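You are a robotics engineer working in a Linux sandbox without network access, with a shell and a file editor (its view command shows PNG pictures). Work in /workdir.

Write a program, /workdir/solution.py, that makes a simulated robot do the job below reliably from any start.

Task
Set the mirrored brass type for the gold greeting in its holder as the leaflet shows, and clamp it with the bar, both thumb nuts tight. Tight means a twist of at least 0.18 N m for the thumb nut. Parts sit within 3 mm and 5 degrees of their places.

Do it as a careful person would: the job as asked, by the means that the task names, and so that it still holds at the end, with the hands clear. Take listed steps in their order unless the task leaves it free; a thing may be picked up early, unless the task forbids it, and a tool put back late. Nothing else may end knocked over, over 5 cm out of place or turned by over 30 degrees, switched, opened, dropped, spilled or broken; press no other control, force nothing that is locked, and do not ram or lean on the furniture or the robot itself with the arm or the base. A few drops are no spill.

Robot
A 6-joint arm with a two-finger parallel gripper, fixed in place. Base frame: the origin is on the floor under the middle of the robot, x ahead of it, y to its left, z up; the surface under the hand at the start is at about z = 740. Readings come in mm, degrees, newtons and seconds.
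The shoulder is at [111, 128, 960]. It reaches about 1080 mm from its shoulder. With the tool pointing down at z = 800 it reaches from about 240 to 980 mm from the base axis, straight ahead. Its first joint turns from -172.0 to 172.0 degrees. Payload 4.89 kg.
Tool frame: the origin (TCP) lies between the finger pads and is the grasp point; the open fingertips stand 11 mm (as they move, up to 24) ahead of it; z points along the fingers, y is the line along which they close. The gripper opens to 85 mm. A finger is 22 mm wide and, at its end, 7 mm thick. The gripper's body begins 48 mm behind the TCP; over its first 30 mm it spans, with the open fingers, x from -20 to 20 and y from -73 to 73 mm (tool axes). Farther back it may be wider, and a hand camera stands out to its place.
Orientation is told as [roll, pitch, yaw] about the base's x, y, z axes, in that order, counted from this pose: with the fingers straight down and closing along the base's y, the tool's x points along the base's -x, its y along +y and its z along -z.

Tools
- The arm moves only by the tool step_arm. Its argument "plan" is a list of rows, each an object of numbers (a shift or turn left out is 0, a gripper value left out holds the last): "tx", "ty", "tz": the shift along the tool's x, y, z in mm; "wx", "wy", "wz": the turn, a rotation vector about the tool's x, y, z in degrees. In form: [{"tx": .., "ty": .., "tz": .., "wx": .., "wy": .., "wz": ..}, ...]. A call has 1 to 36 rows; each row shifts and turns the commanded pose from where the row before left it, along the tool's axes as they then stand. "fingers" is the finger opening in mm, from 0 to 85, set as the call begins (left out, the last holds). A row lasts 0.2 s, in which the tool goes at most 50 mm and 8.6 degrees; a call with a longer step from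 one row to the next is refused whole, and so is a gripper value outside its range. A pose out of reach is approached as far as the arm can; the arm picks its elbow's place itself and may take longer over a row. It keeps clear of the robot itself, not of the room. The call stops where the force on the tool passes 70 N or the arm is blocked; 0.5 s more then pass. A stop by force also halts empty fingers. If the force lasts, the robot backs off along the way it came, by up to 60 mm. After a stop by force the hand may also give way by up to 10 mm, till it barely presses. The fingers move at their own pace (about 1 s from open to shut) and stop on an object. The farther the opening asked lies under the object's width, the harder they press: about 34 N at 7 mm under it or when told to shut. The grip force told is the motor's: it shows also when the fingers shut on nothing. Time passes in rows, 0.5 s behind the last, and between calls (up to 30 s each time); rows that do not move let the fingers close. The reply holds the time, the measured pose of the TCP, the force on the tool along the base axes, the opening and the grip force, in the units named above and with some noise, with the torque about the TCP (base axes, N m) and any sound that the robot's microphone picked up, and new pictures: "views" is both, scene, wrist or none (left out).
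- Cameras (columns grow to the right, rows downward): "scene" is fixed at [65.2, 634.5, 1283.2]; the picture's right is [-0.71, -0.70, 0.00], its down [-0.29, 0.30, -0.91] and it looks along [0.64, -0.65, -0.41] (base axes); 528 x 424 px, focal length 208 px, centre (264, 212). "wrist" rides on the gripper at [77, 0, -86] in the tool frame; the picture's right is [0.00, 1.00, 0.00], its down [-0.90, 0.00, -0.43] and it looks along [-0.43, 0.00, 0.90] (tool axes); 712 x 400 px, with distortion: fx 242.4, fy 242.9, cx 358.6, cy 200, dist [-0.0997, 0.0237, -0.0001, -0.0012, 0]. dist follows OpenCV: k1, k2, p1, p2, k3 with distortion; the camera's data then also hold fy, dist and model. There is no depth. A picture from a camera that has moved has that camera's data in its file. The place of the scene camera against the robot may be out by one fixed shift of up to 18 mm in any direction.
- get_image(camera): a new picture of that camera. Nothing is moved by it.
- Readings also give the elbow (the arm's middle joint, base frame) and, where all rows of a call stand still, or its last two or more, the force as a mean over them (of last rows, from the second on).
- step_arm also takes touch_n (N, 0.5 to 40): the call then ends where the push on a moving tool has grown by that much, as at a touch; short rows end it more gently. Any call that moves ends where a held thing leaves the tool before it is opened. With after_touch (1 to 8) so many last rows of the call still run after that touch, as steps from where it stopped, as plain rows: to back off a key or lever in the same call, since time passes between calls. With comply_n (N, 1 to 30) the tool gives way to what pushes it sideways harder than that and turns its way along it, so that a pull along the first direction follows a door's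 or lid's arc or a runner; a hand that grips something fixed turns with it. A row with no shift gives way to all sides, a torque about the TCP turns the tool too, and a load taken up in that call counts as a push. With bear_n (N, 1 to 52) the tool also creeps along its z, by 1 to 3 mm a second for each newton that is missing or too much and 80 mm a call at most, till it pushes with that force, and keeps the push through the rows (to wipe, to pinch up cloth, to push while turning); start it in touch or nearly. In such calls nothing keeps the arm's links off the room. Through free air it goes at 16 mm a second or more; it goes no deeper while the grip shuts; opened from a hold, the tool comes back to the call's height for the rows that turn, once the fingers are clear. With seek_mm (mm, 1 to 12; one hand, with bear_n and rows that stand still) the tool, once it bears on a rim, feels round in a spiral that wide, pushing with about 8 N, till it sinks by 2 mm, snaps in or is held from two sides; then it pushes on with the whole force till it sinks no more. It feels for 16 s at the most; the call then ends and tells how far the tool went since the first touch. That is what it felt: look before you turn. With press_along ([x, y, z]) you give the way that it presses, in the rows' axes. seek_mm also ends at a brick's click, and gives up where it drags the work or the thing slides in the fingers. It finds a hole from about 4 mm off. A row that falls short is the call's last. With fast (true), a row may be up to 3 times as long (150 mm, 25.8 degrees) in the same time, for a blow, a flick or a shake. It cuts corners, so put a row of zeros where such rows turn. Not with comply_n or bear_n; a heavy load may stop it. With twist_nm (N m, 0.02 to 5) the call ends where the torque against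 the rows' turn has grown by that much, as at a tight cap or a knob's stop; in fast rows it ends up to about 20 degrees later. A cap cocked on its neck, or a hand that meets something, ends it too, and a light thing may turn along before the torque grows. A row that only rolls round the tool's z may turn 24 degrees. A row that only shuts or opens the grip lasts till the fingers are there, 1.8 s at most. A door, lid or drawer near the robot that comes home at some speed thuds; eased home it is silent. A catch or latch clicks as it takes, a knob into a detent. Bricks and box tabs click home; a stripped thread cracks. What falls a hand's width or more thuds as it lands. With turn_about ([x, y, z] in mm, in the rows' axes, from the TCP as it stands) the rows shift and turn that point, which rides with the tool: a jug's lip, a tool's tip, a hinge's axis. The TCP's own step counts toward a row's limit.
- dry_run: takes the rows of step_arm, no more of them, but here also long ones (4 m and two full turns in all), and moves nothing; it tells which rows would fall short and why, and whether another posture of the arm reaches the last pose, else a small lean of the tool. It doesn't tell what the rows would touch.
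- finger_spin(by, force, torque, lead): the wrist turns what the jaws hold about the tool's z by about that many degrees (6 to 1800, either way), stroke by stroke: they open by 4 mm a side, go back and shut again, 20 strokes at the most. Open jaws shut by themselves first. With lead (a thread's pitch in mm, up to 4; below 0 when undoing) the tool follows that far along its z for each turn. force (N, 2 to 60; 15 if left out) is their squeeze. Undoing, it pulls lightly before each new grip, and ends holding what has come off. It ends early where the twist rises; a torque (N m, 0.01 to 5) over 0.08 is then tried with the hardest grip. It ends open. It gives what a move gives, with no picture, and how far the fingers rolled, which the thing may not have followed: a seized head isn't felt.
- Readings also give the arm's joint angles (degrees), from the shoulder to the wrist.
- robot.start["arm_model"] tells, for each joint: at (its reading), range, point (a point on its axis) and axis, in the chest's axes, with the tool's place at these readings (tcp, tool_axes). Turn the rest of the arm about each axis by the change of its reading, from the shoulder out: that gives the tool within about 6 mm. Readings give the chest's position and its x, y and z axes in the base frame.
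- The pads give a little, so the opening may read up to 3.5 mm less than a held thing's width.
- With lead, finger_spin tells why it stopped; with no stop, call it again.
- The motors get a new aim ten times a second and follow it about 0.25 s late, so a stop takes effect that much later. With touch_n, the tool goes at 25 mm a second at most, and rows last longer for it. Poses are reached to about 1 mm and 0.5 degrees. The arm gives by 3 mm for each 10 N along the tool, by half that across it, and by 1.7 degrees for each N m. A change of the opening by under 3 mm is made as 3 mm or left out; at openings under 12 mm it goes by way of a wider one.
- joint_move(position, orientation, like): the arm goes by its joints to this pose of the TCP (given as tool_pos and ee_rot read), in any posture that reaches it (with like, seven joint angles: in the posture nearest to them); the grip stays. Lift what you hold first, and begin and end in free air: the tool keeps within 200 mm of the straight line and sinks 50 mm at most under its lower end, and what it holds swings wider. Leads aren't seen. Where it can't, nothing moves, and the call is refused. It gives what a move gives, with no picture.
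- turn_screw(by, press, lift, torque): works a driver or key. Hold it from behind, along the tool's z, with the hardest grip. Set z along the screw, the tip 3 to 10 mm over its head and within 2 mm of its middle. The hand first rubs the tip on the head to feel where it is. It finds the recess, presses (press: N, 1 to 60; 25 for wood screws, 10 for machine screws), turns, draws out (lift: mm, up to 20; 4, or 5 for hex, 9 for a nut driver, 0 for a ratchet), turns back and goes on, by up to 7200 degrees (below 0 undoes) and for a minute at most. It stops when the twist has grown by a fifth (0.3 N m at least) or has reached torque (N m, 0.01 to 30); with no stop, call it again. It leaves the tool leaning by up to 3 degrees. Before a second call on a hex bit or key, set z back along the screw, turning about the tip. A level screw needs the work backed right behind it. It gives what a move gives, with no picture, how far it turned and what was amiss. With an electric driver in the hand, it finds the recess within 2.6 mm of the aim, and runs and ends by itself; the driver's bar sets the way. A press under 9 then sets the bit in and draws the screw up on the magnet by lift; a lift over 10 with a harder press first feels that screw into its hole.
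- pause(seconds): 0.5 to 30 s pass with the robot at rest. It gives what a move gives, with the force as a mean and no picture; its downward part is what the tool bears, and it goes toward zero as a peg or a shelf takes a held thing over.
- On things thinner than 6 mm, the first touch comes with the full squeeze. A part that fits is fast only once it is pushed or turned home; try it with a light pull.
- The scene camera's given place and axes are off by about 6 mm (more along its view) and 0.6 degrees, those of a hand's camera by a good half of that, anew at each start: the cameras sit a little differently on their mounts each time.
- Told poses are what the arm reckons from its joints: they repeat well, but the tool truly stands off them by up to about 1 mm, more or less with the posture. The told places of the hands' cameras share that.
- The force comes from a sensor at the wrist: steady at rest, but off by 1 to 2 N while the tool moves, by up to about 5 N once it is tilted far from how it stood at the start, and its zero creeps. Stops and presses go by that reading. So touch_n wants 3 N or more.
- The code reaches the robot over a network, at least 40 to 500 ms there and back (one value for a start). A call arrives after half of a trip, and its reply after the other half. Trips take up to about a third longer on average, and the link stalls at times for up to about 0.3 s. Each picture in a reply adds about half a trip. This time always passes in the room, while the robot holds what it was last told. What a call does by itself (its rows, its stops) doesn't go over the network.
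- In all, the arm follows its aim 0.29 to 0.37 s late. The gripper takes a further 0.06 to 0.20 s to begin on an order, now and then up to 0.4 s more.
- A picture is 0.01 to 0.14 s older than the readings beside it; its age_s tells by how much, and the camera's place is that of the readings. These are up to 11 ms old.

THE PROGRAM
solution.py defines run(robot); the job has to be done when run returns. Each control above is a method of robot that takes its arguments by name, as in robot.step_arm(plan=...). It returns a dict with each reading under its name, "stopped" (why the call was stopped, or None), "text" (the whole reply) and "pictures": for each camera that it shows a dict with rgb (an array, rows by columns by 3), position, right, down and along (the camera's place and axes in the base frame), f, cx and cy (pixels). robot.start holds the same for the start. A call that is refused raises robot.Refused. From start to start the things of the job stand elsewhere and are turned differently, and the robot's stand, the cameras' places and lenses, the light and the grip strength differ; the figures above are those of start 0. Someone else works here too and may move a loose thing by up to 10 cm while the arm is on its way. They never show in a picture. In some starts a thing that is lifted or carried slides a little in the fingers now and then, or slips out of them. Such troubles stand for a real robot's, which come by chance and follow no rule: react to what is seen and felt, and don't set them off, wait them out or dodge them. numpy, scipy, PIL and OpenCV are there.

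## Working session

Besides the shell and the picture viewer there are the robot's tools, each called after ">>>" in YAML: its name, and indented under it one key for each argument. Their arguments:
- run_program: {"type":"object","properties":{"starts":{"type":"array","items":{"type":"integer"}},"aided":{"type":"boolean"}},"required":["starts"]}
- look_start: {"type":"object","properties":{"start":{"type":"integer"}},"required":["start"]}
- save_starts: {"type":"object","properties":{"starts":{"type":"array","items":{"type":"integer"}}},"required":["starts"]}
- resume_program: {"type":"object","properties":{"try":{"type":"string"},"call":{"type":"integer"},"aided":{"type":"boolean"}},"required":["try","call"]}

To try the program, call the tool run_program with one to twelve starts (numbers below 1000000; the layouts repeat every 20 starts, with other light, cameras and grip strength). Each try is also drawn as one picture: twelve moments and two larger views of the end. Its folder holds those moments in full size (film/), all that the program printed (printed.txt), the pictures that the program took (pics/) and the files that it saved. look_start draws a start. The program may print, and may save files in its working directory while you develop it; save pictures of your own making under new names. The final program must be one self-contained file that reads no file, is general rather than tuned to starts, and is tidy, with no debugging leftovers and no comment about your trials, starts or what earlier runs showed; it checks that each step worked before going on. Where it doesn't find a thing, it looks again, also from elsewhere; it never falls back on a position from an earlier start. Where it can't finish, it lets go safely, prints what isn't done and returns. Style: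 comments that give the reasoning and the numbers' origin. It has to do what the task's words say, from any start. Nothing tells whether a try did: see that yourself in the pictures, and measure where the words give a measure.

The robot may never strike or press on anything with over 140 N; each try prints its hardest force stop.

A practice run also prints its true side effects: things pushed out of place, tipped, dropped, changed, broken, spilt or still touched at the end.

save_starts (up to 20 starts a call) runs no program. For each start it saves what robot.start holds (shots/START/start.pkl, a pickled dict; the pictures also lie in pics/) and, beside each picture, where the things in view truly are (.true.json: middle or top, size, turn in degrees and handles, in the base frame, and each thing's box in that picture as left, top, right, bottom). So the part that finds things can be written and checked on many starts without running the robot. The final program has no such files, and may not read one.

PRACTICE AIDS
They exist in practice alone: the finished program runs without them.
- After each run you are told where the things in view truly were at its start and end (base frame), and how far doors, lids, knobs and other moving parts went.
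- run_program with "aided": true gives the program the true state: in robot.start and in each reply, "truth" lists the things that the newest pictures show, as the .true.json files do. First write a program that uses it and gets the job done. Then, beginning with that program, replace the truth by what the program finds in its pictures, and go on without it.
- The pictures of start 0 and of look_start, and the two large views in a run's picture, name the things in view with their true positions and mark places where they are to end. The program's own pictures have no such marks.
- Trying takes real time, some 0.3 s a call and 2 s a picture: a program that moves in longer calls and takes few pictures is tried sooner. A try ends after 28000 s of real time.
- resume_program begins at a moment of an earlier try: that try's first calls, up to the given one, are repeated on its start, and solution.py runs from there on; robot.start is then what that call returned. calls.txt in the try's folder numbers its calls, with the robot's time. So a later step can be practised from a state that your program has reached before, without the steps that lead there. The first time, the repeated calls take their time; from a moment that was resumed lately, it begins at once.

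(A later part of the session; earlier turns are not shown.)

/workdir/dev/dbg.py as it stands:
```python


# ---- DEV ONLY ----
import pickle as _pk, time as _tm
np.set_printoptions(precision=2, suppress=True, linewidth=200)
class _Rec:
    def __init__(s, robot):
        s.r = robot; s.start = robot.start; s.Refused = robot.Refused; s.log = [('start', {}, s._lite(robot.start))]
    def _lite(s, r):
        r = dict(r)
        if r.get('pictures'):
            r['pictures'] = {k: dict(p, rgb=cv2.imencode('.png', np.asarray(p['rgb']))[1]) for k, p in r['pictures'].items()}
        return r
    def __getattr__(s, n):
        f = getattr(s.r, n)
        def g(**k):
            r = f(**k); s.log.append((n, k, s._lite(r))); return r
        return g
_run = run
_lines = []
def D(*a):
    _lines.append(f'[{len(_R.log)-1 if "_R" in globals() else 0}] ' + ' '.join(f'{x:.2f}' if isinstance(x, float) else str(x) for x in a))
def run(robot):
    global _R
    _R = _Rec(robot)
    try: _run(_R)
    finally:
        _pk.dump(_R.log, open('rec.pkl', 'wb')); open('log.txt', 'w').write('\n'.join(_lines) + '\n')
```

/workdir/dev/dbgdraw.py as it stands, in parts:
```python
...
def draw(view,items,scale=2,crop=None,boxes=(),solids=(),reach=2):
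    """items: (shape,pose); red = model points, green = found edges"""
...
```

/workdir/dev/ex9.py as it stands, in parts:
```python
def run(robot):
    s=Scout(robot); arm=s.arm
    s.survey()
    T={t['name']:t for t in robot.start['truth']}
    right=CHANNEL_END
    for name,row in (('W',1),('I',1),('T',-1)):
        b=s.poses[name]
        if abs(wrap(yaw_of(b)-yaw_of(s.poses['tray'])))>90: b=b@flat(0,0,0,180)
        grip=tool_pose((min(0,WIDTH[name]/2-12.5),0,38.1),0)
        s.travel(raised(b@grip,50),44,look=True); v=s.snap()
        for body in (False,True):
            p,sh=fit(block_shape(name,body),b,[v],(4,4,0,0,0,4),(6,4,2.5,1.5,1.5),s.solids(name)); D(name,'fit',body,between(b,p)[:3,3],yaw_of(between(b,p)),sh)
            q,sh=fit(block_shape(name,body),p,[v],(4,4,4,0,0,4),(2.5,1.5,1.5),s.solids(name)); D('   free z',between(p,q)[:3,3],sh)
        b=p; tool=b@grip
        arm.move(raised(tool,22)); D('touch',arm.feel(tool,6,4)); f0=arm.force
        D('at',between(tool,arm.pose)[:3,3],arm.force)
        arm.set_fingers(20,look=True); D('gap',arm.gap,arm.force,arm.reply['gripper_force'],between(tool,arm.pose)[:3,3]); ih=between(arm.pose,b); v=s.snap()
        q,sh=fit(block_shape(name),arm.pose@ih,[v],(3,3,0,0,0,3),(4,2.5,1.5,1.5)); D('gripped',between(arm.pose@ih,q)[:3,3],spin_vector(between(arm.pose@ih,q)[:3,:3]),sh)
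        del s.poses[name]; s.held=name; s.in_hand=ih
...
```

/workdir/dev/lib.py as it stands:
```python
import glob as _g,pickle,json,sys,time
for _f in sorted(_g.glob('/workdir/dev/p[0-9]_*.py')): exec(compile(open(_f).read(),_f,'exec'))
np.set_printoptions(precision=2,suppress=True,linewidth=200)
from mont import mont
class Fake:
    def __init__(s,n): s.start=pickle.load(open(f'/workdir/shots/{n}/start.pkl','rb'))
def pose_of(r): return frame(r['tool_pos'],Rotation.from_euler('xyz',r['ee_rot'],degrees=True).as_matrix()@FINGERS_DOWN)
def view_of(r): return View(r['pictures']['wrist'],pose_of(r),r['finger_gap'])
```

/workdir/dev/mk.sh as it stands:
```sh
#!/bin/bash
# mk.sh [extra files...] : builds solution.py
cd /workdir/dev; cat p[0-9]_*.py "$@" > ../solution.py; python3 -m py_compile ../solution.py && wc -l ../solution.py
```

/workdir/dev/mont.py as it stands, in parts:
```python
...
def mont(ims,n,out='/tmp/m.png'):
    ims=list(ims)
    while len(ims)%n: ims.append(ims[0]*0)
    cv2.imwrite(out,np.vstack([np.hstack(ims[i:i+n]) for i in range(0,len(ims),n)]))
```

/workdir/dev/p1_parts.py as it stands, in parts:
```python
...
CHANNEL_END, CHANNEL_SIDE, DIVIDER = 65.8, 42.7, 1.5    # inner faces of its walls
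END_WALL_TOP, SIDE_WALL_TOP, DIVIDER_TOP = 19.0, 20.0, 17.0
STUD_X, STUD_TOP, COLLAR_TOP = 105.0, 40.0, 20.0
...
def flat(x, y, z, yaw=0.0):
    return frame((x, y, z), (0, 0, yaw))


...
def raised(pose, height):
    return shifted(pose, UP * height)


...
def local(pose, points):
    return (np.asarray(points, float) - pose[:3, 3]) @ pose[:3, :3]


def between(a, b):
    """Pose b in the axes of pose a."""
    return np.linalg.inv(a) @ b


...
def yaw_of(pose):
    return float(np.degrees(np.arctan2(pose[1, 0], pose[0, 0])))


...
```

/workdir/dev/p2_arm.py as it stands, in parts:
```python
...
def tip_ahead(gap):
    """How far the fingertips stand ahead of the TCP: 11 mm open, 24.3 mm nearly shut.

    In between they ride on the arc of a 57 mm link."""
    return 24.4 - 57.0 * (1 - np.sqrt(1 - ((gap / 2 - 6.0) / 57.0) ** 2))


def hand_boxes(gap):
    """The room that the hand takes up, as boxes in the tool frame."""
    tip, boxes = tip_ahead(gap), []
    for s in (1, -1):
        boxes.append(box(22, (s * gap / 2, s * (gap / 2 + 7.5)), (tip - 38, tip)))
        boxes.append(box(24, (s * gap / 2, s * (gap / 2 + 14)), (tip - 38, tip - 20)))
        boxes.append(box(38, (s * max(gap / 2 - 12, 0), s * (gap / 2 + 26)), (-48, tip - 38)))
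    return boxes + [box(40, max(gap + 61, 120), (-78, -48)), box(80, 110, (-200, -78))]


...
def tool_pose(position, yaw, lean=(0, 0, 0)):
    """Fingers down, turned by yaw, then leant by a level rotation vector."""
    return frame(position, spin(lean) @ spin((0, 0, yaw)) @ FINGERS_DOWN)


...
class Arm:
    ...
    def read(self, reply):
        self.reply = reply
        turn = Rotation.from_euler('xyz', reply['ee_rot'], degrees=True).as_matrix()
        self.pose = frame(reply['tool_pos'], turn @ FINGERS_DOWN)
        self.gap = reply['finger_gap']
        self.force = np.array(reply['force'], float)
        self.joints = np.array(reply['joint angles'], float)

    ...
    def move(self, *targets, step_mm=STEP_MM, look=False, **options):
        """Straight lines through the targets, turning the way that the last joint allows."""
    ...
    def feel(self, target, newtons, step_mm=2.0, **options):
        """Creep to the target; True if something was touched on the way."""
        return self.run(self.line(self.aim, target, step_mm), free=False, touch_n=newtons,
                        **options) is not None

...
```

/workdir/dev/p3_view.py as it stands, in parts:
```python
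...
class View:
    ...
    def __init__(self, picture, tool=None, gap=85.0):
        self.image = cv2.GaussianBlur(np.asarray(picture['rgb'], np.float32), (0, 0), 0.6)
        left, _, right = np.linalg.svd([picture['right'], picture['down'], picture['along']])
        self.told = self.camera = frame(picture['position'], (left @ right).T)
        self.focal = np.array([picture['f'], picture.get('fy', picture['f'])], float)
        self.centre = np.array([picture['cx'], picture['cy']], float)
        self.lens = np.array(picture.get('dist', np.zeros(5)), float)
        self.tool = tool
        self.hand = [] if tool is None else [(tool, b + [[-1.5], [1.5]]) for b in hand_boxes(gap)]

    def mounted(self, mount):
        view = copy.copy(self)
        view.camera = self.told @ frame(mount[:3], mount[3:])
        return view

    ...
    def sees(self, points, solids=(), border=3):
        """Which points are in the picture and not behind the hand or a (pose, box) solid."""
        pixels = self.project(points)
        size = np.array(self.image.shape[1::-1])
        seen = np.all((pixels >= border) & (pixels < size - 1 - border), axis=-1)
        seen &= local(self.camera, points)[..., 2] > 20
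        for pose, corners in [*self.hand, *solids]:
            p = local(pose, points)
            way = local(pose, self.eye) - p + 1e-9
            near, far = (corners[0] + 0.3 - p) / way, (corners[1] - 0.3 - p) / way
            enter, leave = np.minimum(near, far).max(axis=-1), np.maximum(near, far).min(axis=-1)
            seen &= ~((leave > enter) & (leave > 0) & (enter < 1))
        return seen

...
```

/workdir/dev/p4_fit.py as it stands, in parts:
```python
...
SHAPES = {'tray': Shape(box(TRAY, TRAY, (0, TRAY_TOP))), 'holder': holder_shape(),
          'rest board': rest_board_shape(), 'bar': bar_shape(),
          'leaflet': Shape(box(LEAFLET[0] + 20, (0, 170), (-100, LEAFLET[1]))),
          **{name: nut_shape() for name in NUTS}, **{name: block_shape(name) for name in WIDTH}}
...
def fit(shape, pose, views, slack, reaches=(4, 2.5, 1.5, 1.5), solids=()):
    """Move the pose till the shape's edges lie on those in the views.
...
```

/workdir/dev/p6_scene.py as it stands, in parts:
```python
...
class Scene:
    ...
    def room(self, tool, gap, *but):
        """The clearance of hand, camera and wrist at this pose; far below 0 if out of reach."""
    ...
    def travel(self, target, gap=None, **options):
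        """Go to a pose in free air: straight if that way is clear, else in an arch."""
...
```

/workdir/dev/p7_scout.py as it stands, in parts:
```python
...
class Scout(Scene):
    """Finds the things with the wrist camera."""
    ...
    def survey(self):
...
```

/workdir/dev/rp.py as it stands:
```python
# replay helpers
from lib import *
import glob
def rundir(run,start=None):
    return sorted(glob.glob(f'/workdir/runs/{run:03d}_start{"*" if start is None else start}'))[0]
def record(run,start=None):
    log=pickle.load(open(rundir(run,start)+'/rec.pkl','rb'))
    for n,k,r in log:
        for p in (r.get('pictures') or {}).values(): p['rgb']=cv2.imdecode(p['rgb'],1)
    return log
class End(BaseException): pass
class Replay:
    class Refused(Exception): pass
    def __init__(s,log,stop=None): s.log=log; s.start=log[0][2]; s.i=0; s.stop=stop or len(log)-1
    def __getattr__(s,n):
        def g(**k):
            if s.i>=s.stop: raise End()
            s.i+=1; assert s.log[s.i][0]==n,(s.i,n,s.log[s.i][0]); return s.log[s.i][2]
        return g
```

View /tmp/m.png

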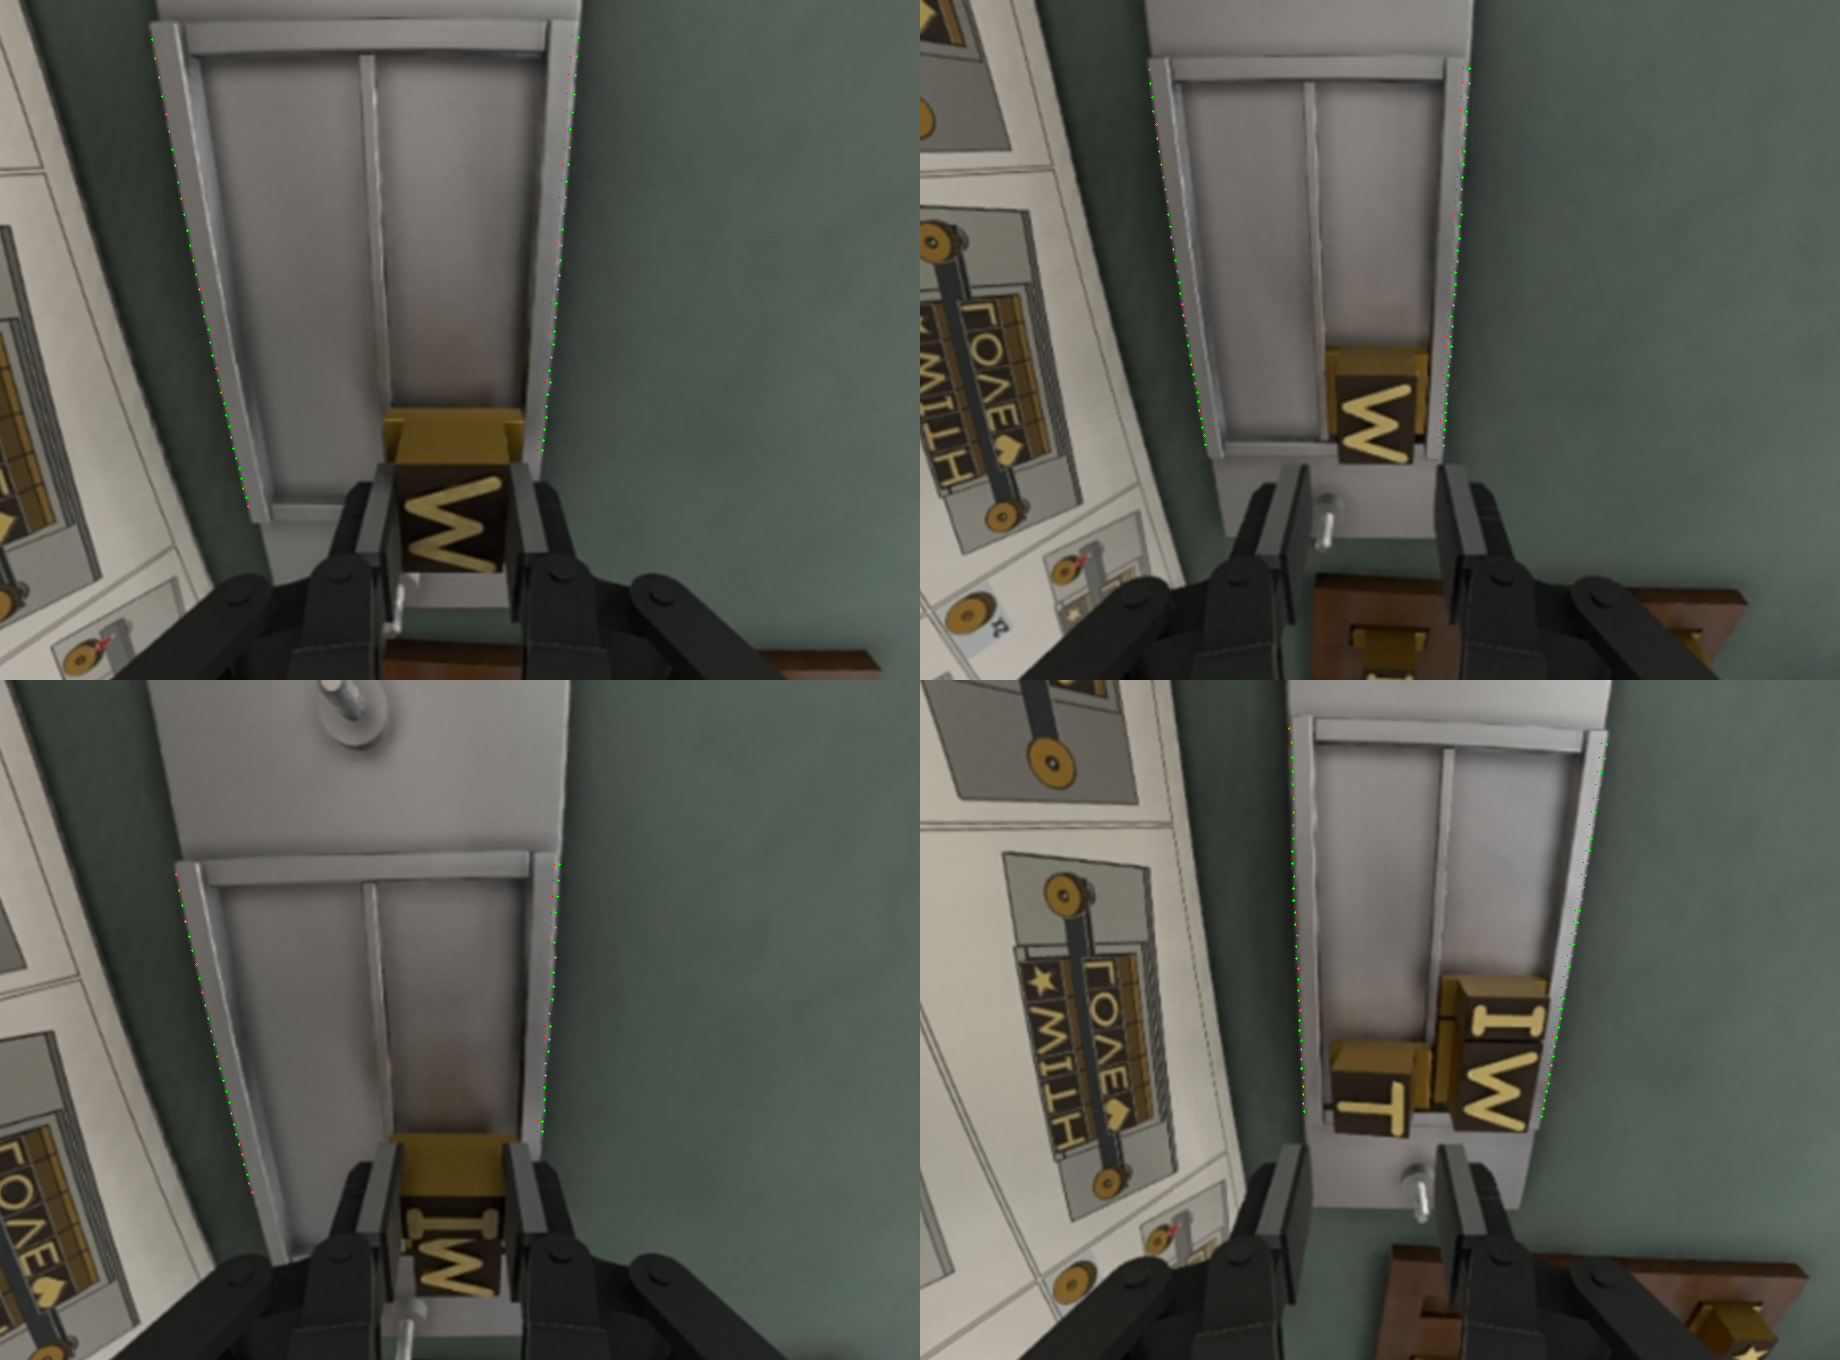

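```bash
cd /workdir/dev; python3 - <<'E'
s=open('p3_view.py').read()
s=s.replace("(corners[0] + 0.3 - p) / way, (corners[1] - 0.3 - p) / way","(corners[0] + 0.5 - p) / way, (corners[1] - 0.5 - p) / way")
s=s.replace("self.hand = [] if tool is None else [(tool, b + [[-1.5], [1.5]]) for b in hand_boxes(gap)]","self.hand = [] if tool is None else [(tool, b + [[-1], [1]]) for b in hand_boxes(gap)]")
open('p3_view.py','w').write(s)
E
cat > v3.py <<'E'
from rp import *
from dbgdraw import draw
log=record(12,6); m=np.array([0.27,-4.94,-6.63,-0.63,0.59,-0.17])
V=lambda i:view_of(log[i][2]).mounted(m)
ims=[]
for i in (28,24):
    v=V(i); 
    for b in (0,1):
        v.image=np.clip(V(i).image*2,0,255)
        ims.append(draw(v,[],3,((375,290),130,100),boxes=[(v.tool,x) for x in hand_boxes(log[i][2]['finger_gap'])] if b else []))
mont(ims,2)
E
python3 v3.py
cat > ex10.py <<'E'
def run(robot):
    s=Scout(robot); arm=s.arm
    s.survey(); D('mount',arm.mount)
    H=s.poses['holder']
    for x,y,yaw,z in ((0,0,0,110),(40,22,0,75),(-40,-22,0,75),(0,0,90,110),(60,30,90,70),(-60,30,90,70),(0,0,180,110),(-40,22,180,75),(40,-22,180,75),(0,0,270,110),(60,-30,270,70),(-60,-30,270,70)):
        t=H@tool_pose((x,y,z),yaw)
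        if s.room(t,30)>5:
            s.travel(t,30,look=True); D('view',x,y,yaw,z)
    s.travel(H@tool_pose((0,0,100),0),0)
    for nm,x,y,z in (('plate',90,30,12),('side',20,46+7,20),('side2',-20,-46-7,20),('end',69+8,25,19),('end2',-69-8,25,19),('div',0,0,17),('stud',105,0,40),('bench',0,75,0),('bench2',0,-75,0)):
        t=H@tool_pose((x,y,z+tip_ahead(0)),0)
        arm.move(raised(t,40)); arm.move(raised(t,6)); arm.feel(raised(t,-4),3,.7); arm.run([arm.aim]*2,free=False)
        D(nm,local(H,arm.pose[:3,3])-(0,0,tip_ahead(0)),arm.force); arm.move(raised(t,40))
E
./mk.sh ex10.py dbg.py
```

```text
1097 ../solution.py
```

>>> run_program:
  starts: [2]
  aided: true

```text
start 2: the program ran to its end; ended at 152 s after 68 calls; force stops 0; side effects: none; picture: runs/013_start2/film.png
truly, at the start (base frame, mm): type holder middle [682.0, 309.0, 760.0], turned 75.0 degrees; brass star block middle [485.0, 430.0, 763.0], turned -45.0 degrees; letter w block middle [401.0, 516.0, 763.0], turned -45.0 degrees; letter i block middle [601.0, 546.0, 763.0], turned -45.0 degrees; letter t block middle [543.0, 488.0, 763.0], turned -45.0 degrees; letter h block middle [559.0, 589.0, 763.0], turned -45.0 degrees; letter l block middle [459.0, 573.0, 763.0], turned -45.0 degrees; letter o block middle [501.0, 531.0, 763.0], turned -45.0 degrees; letter v block middle [358.0, 558.0, 763.0], turned -45.0 degrees; letter e block middle [517.0, 631.0, 763.0], turned -45.0 degrees; brass heart block middle [443.0, 473.0, 763.0], turned -45.0 degrees; clamp bar middle [866.0, 209.0, 764.0], turned 45.0 degrees; thumb nut middle [883.0, 94.0, 755.0], turned 102.0 degrees; thumb nut middle [907.0, 310.0, 755.0], turned -42.0 degrees; type board middle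 [480.0, 552.0, 746.0], turned -45.0 degrees; letter k block middle [416.0, 616.0, 763.0], turned -45.0 degrees
truly, at the end (base frame, mm): type holder middle [682.0, 309.0, 760.0], turned 75.0 degrees; brass star block middle [485.0, 430.0, 763.0], turned -45.0 degrees; letter w block middle [401.0, 516.0, 763.0], turned -45.0 degrees; letter i block middle [601.0, 546.0, 763.0], turned -45.0 degrees; letter t block middle [543.0, 488.0, 763.0], turned -45.0 degrees; letter h block middle [559.0, 589.0, 763.0], turned -45.0 degrees; letter l block middle [459.0, 573.0, 763.0], turned -45.0 degrees; letter o block middle [501.0, 531.0, 763.0], turned -45.0 degrees; letter v block middle [358.0, 558.0, 763.0], turned -45.0 degrees; letter e block middle [517.0, 631.0, 763.0], turned -45.0 degrees; brass heart block middle [443.0, 473.0, 763.0], turned -45.0 degrees; clamp bar middle [866.0, 209.0, 764.0], turned 45.0 degrees; thumb nut middle [883.0, 94.0, 755.0], turned 102.0 degrees; thumb nut middle [907.0, 310.0, 755.0], turned -42.0 degrees; clamp board middle [887.0, 187.0, 749.0], turned -45.0 degrees; leaflet middle [875.0, 552.0, 873.0], turned -42.0 degrees
```

```bash
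cd /workdir; cat runs/013_start2/log.txt | cut -c1-150
```

```text
[9] mount [-7.58  2.2   0.9  -0.12  0.28 -0.36]
[10] view 0 0 0 110
[11] view 40 22 0 75
[12] view -40 -22 0 75
[13] view 0 0 90 110
[14] view 60 30 90 70
[15] view -60 30 90 70
[17] view 0 0 180 110
[18] view -40 22 180 75
[19] view 40 -22 180 75
[20] view 0 0 270 110
[21] view 60 -30 270 70
[22] view -60 -30 270 70
[27] plate [90.45 29.41 11.82] [0.5 0.  0.3]
[32] side [20.5  52.76 20.82] [-0.6 -0.2  1.1]
[37] side2 [-20.36 -52.83  20.72] [ 0.4 -0.6  0.7]
[42] end [76.3  24.23 19.02] [-0.4 -0.4  0.8]
[47] end2 [-77.36  24.19  18.82] [ 0.5 -0.2  1.1]
[52] div [-0.28 -0.28 16.72] [ 0.4 -0.5  0.8]
[57] stud [104.69   0.07  39.62] [ 0.3 -0.3  0.5]
[62] bench [ 0.13 75.11  0.02] [ 0.2 -0.5  1. ]
[67] bench2 [ -0.46 -74.58  -0.18] [0.6 0.3 0.4]
```

View /tmp/m.png

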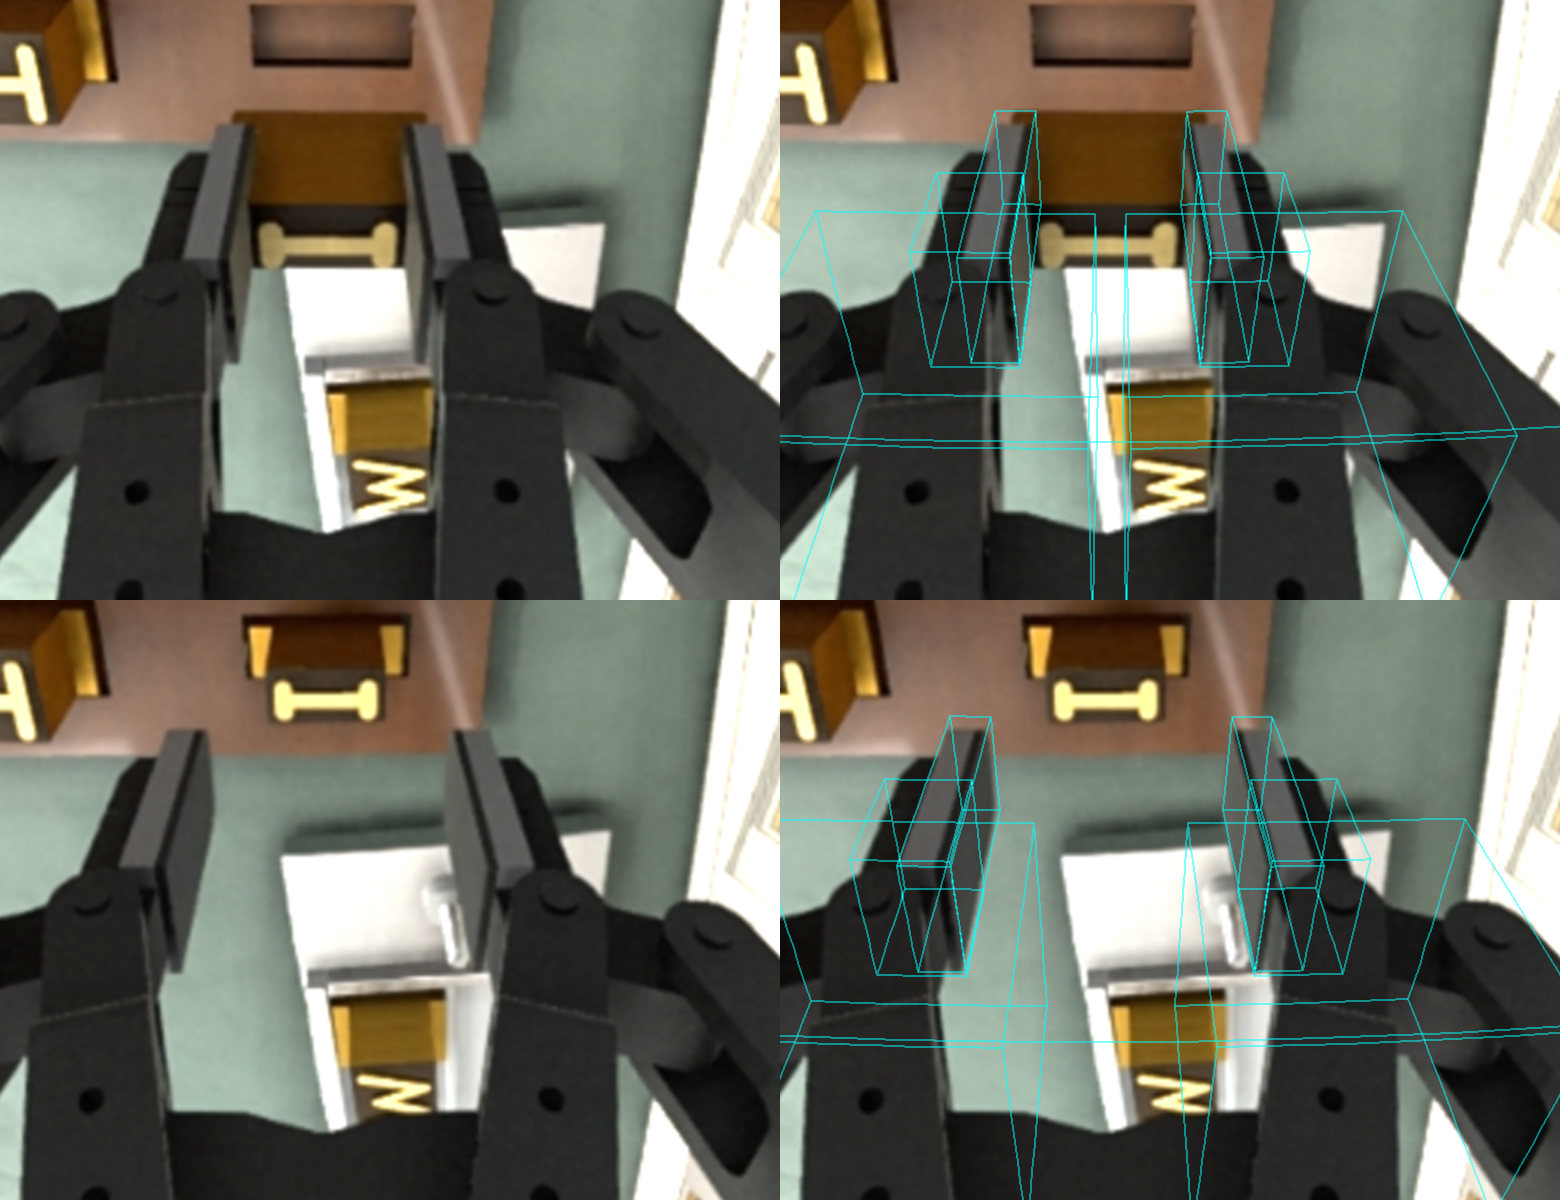

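```bash
cd /workdir/dev; python3 - <<'E'
s=open('p2_arm.py').read()
s=s.replace("(s * max(gap / 2 - 12, 0), s * (gap / 2 + 26))","(s * max(gap / 2 - 12, min(gap / 2, 14)), s * (gap / 2 + 26))")
open('p2_arm.py','w').write(s)
s=open('p1_parts.py').read()
s=s.replace("19.0, 20.0, 17.0","19.0, 21.0, 17.0")
open('p1_parts.py','w').write(s)
E
cat > v4.py <<'E'
from rp import *
from dbgdraw import draw
log=record(13,2); m=np.array([-7.58,2.2,0.9,-0.12,0.28,-0.36])
V=lambda i:view_of(log[i][2]).mounted(m)
ids=[10,11,12,13,14,15,17,18,19,20,21,22]
vs=[V(i) for i in ids]
if __name__=='__main__':
  H,sh=fit(SHAPES['holder'],flat(682,309,740,75),vs,(4,4,0,0,0,2),(6,4,2.5,1.5)); print(H[:3,3],yaw_of(H),sh)
  for v in vs:
    h,sh=fit(SHAPES['holder'],H,[v],(4,4,3,0,0,2),(3,2,1.5)); print(between(H,h)[:3,3],round(yaw_of(between(H,h)),2),round(sh,2),local(H,v.eye))
  ims=[cv2.resize(log[i][2]['pictures']['wrist']['rgb'][:330,130:590,::-1],None,fx=2,fy=2,interpolation=cv2.INTER_CUBIC) for i in (11,14,18,19)]
  mont(ims,2)
E
python3 v4.py
```

```text
[682.55 308.65 740.  ] 75.18219143152811 0.8341573033707865
[ 0.05  0.08 -0.43] 0.0 1.0 [-73.79  -7.3  197.25]
[ 0.27 -0.21 -0.28] -0.11 1.0 [-34.83  14.18 161.97]
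[-0.02  0.7  -0.74] 0.04 0.96 [-114.05  -30.05  162.07]
[-0.16  0.33 -0.6 ] 0.05 1.0 [  7.74 -73.86 197.02]
[-0.37 -0.1  -0.36] 0.12 0.95 [ 67.94 -43.76 156.92]
[ 0.06  0.8  -0.54] 0.01 0.96 [-52.19 -44.41 156.83]
[-0.53  0.02 -0.32] -0.01 1.0 [ 75.13   7.24 197.64]
[ 0.17  0.08 -0.07] -0.09 0.77 [ 34.91  29.08 162.63]
[-0.86 -0.34 -0.65] 0.08 1.0 [114.74 -14.66 162.15]
[-0.01 -0.17 -0.32] -0.01 1.0 [ -7.36  73.66 197.42]
[-0.48 -0.26 -0.5 ] -0.02 1.0 [ 52.7   44.46 157.23]
[0.12 0.18 0.01] -0.02 0.99 [-67.11  43.38 156.51]
```

View /tmp/m.png

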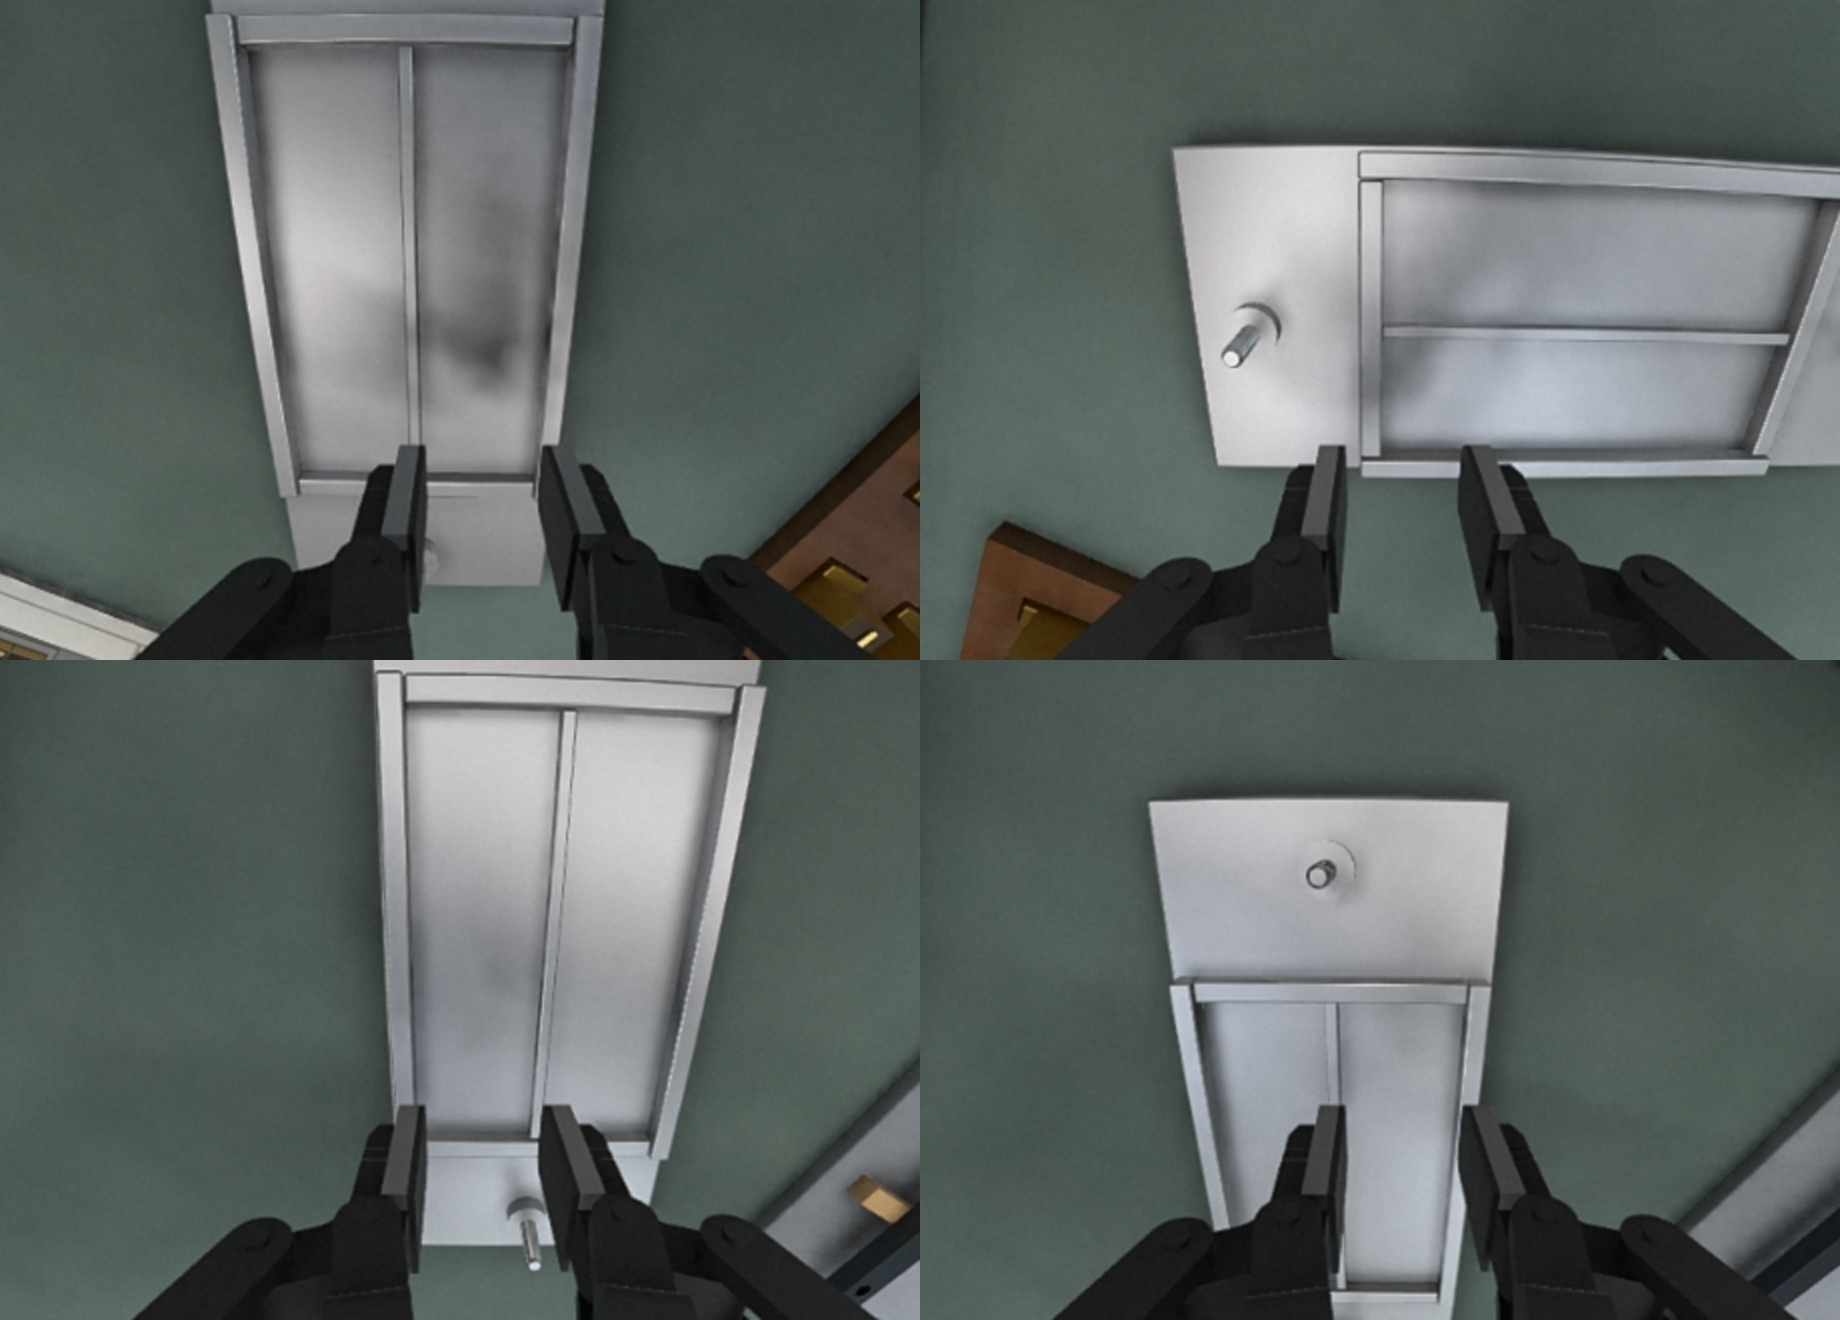

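```bash
cd /workdir/dev; sed -i 's/0,38.1),0)/0,38.1),180)/; s/for body in (False,True):/for body in (False,):/' ex9.py; ./mk.sh ex9.py dbg.py
```

```text
1139 ../solution.py
```

>>> run_program:
  starts: [6]
  aided: true

```text
start 6: the program crashed; ended at 192 s after 85 calls; force stops 0; side effects: none; picture: runs/014_start6/film.png
truly, at the start (base frame, mm): type holder middle [683.0, -271.0, 760.0], turned 86.0 degrees; brass star block middle [504.0, -48.0, 763.0], turned -98.0 degrees; letter w block middle [521.0, 71.0, 763.0], turned -98.0 degrees; letter i block middle [666.0, -72.0, 763.0], turned -98.0 degrees; letter t block middle [585.0, -60.0, 763.0], turned -98.0 degrees; letter h block middle [674.0, -12.0, 763.0], turned -98.0 degrees; letter l block middle [602.0, 59.0, 763.0], turned -98.0 degrees; letter o block middle [593.0, -1.0, 763.0], turned -98.0 degrees; letter v block middle [530.0, 130.0, 763.0], turned -98.0 degrees; letter e block middle [683.0, 47.0, 763.0], turned -98.0 degrees; brass heart block middle [512.0, 11.0, 763.0], turned -98.0 degrees; clamp bar middle [610.0, -488.0, 764.0], turned 6.0 degrees; thumb nut middle [732.0, -566.0, 755.0], turned 136.0 degrees; letter k block middle [611.0, 118.0, 763.0], turned -98.0 degrees; type board middle [598.0, 29.0, 746.0], turned -98.0 degrees; letter a block middle [692.0, 106.0, 763.0], turned -98.0 degrees
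truly, at the end (base frame, mm): type holder middle [683.0, -271.0, 760.0], turned 86.0 degrees; brass star block middle [504.0, -48.0, 763.0], turned -98.0 degrees; letter w block middle [664.0, -222.0, 768.0], turned 87.0 degrees; letter i block middle [662.0, -248.0, 768.0], turned 87.0 degrees; letter t block middle [600.0, -80.0, 768.0], turned -119.0 degrees; letter h block middle [674.0, -12.0, 763.0], turned -98.0 degrees; letter l block middle [602.0, 59.0, 763.0], turned -98.0 degrees; letter o block middle [593.0, -1.0, 763.0], turned -98.0 degrees; letter v block middle [530.0, 130.0, 763.0], turned -98.0 degrees; letter e block middle [683.0, 47.0, 763.0], turned -98.0 degrees; brass heart block middle [512.0, 11.0, 763.0], turned -98.0 degrees; clamp bar middle [610.0, -488.0, 764.0], turned 6.0 degrees; type board middle [598.0, 29.0, 746.0], turned -98.0 degrees; letter k block middle [611.0, 118.0, 763.0], turned -98.0 degrees; letter a block middle [692.0, 106.0, 763.0], turned -98.0 degrees; leaflet middle [868.0, -254.0, 873.0], turned -92.0 degrees
Traceback (most recent call last):
  File "solution.py", line 1137, in run
    try: _run(_R)
         ~~~~^^^^
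  File "solution.py", line 1086, in run
    s.travel(raised(tool,45),look=True); v=s.snap(); s.in_hand=inhand(v)
    ~~~~~~~~^^^^^^^^^^^^^^^^^^^^^^^^^^^
  File "solution.py", line 876, in travel
    self.go(*way[int(way[0][2, 3] < arm.aim[2, 3] + 1):], **options)
    ~~~~~~~^^^^^^^^^^^^^^^^^^^^^^^^^^^^^^^^^^^^^^^^^^^^^^^^^^^^^^^^^
  File "solution.py", line 852, in go
    raise Setback(stopped)
<run_path>.Setback: stopped in row 6: the held thing left the tool; the commanded pose is now the measured one
```

```bash
cd /workdir; cat runs/014_start6/log.txt | cut -c1-100
```

```text
[10] W fit False [-0.56  0.21  0.  ] 0.24 1.00
[10]    free z [0.37 0.02 0.65] 1.00
[12] touch False
[12] at [0.25 0.08 0.6 ] [0.8 0.4 0.5]
[13] gap 28.10 [0.9 0.8 0.3] 38.40 [0.25 0.08 0.6 ]
[13] gripped [-0.78  0.23  0.  ] [-0.    0.   -0.08] 0.76
[14] lift None [ 0.3  0.2 -3.4] 28.10
[14]   in hand False [-0.15  0.62  0.  ] [-0.   -0.   -0.07] 1.00
[14]   in hand False [-0.04  0.51  0.24] [-0.26  0.18  0.06] 1.00
[15]   in hand False [-0.97  0.29 -0.  ] [ 0.    0.   -0.07] 0.99
[15]   in hand False [-0.64  0.21  0.56] [-0.2   0.29  0.05] 0.99
[15] holder [ 683.16 -271.13  740.  ] 86.43 [-0.36  0.24  0.  ] 0.64
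[15]    free z [ 0.1  -0.07  1.43] 0.92
[16] holder [ 683.94 -270.54  740.  ] 86.92 [ 0.64 -0.74  0.  ] 0.74
[16]    free z [0.03 0.22 1.18] 0.98
[18] above [44.89 22.11 23.5 ] [-0.1 -0.3 -2.2]
[19] down True [44.58 22.79 12.3 ] [1.1  0.06 0.3 ] stopped in row 10: the force on the tool changed
[20] rest [44.68 22.79 12.4 ] [ 1.01 -0.25 -0.3 ]
[21] up [44.96 22.8  14.3 ] [ 0.17  2.41 -2.1 ]
[22]   probe 1 0 [44.96 22.8  14.4 ] [ 0.27  2.52 -2.  ]
[23]   probe 1 0.50 [45.06 22.77 15.1 ] [ 0.79  0.24 -1.  ]
[24]   probe 1 1 [45.06 22.77 15.1 ] [ 0.89  0.25 -0.7 ]
[25]   probe 1 1.40 [44.83 23.03 14.6 ] [ 0.86 -2.96  0.5 ]
[26]   probe 1 1.80 [44.83 22.97 14.7 ] [ 1.67 -3.21 -0.8 ]
[27]   probe 1 0 [44.9  22.74 14.6 ] [ 0.38  2.32 -1.  ]
[28]   probe 1 -0.50 [44.9  22.74 14.6 ] [ 0.16  2.61 -0.3 ]
[29]   probe 1 -1 [44.73 22.79 14.6 ] [ 1.88  4.21 -0.2 ]
[30]   probe 1 -1.40 [44.71 22.72 14.6 ] [0.37 6.23 0.2 ]
[31]   probe 1 -1.80 [44.81 22.73 14.6 ] [ 0.04  6.71 -0.1 ]
[32]   probe 1 0 [44.68 22.96 14.6 ] [ 0.34  1.22 -0.8 ]
[33]   probe 0 1 [45.4  22.66 14.7 ] [-0.23  2.49 -0.3 ]
[34]   probe 0 2 [46.4  22.78 14.7 ] [-0.25  2.79 -0.3 ]
[35]   probe 0 2.50 [46.5  22.79 14.7 ] [-0.46  2.98 -0.5 ]
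[36]   probe 0 3 [46.84 22.71 14.7 ] [-1.66  2.92 -0.6 ]
[37]   probe 0 3.50 [46.77 22.71 14.71] [-2.43  2.37 -1.  ]
[38]   probe 0 4 [46.76 22.35 14.81] [-4.32  2.07 -1.  ]
[39]   probe 0 4.40 [46.76 22.35 14.81] [-4.32  2.07 -1.  ]
[40]   probe 0 2.50 [46.71 22.47 14.8 ] [-0.93  0.55 -0.7 ]
[41] floor [46.9  22.61 12.5 ] [-0.21  0.09 -0.3 ]
[42]   in hand False [-0.87  0.15  0.  ] [ 0.   -0.   -0.08] 0.97
[42]   in hand False [-0.63  0.1   0.45] [-0.16  0.28  0.03] 0.97
[43] open 35.60 [0.5 0.  0.2]
[44] left [47.36 22.54 12.5 ] 0.02 1.00
[45] I fit False [-0.76 -0.57  0.  ] 0.83 1.00
[45]    free z [ 0.2  -0.01  0.37] 1.00
[47] touch False
[47] at [-0.35 -0.24 -0.4 ] [ 0.9  0.  -0.1]
[48] gap 28.10 [ 0.9 -0.1 -0.1] 37.20 [-0.35 -0.24 -0.3 ]
[48] gripped [-0.24  0.84  0.  ] [0.   0.   0.14] 0.76
[49] lift None [ 0.8  0.4 -1.2] 28.10
[49]   in hand False [-0.6   0.85  0.  ] [ 0.   -0.    0.41] 1.00
[49]   in hand False [-0.22  0.78  0.64] [-0.13  0.24  0.47] 1.00
[50]   in hand False [-0.84  0.62 -0.  ] [0.   0.   0.15] 0.95
[50]   in hand False [-0.23  0.52  0.77] [-0.16  0.01  0.19] 0.95
[50] holder [ 683.5  -270.67  740.  ] 86.74 [-0.15  0.43  0.  ] 0.67
[50]    free z [-0.22  0.37  1.39] 0.88
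[51] holder [ 683.26 -270.62  740.  ] 86.63 [0.04 0.24 0.  ] 0.58
[51]    free z [-0.23 -0.08  1.16] 0.92
[53] above [18.33 22.07 23.31] [ 0.   0.6 -0.8]
[54] down True [18.23 22.17 11.91] [0.1  0.01 1.3 ] stopped in row 10: the force on the tool changed
[55] rest [18.23 22.16 11.91] [-0.12  0.39  1.3 ]
[56] up [18.52 22.38 14.41] [-0.5  -0.03 -0.4 ]
[57]   probe 1 0 [18.52 22.38 14.41] [-0.37 -0.52 -0.4 ]
[58]   probe 1 0.50 [18.52 22.38 14.41] [-0.47 -0.53 -0.4 ]
[59]   probe 1 1 [18.52 22.38 14.41] [-0.08 -0.31 -0.1 ]
[60]   probe 1 1.40 [18.49 22.74 14.21] [ 0.23 -2.29  0.2 ]
[61]   probe 1 1.80 [18.39 22.74 14.21] [ 0.09 -3.2   0.2 ]
[62]   probe 1 0 [18.36 22.34 14.7 ] [-0.49  1.47 -0.4 ]
[63]   probe 1 -0.50 [18.36 22.31 14.7 ] [-0.13  3.9   0.8 ]
[64]   probe 1 -1 [18.53 22.31 14.61] [0.18 3.82 0.5 ]
[65]   probe 1 -1.40 [18.47 22.25 14.6 ] [-0.38  6.49  1.3 ]
[66]   probe 1 -1.80 [18.47 22.31 14.5 ] [-0.48  6.48  1.  ]
[67]   probe 1 0 [18.56 22.4  14.  ] [ 0.19  0.21 -0.1 ]
[68]   probe 0 1 [19.28 22.07 14.5 ] [-1.1   1.74 -0.4 ]
[69]   probe 0 2 [20.33 22.33 14.01] [-0.19 -0.11 -0.5 ]
[70]   probe 0 2.50 [20.33 22.33 14.01] [-0.49 -0.13 -0.2 ]
[71]   probe 0 3 [21.27 22.39 14.5 ] [-1.34  2.33 -1.1 ]
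[72]   probe 0 3.50 [21.37 22.39 14.5 ] [-1.06  2.64 -0.7 ]
[73]   probe 0 4 [21.49 22.4  14.49] [-3.49 -0.21 -0.2 ]
[74]   probe 0 4.40 [21.49 22.4  14.49] [-3.31  0.11 -0.4 ]
[75]   probe 0 2.50 [20.65 22.01 14.01] [ 0.06  0.6  -0.2 ]
[76] floor [20.64 22.05 11.91] [-0.4  -0.02  1.5 ]
[77]   in hand False [-0.92  0.78  0.  ] [0.   0.   0.17] 0.95
[77]   in hand False [-0.34  0.7   0.74] [-0.16  0.01  0.23] 0.93
[78] open 35.20 [-0.1 -0.1  0.5]
[79] left [20.78 21.97 11.91] 0.25 1.00
[80] T fit False [-0.94 -0.57  0.  ] 0.84 1.00
[80]    free z [ 0.16 -0.02  0.29] 1.00
[82] touch False
[82] at [0.08 0.14 0.1 ] [0.3 0.1 0.9]
[83] gap 28.10 [ 0.3 -0.1  0.8] 37.90 [0.08 0.14 0.1 ]
[83] gripped [-0.51  0.63  0.  ] [ 0.    0.   -0.17] 0.77
[84] lift None [ 0.6  0.7 -1.7] 28.10
[84]   in hand False [-0.24  0.54  0.  ] [-0.   0.   0.1] 1.00
[84]   in hand False [-0.05  0.4   0.37] [-0.17  0.23  0.18] 1.00
```

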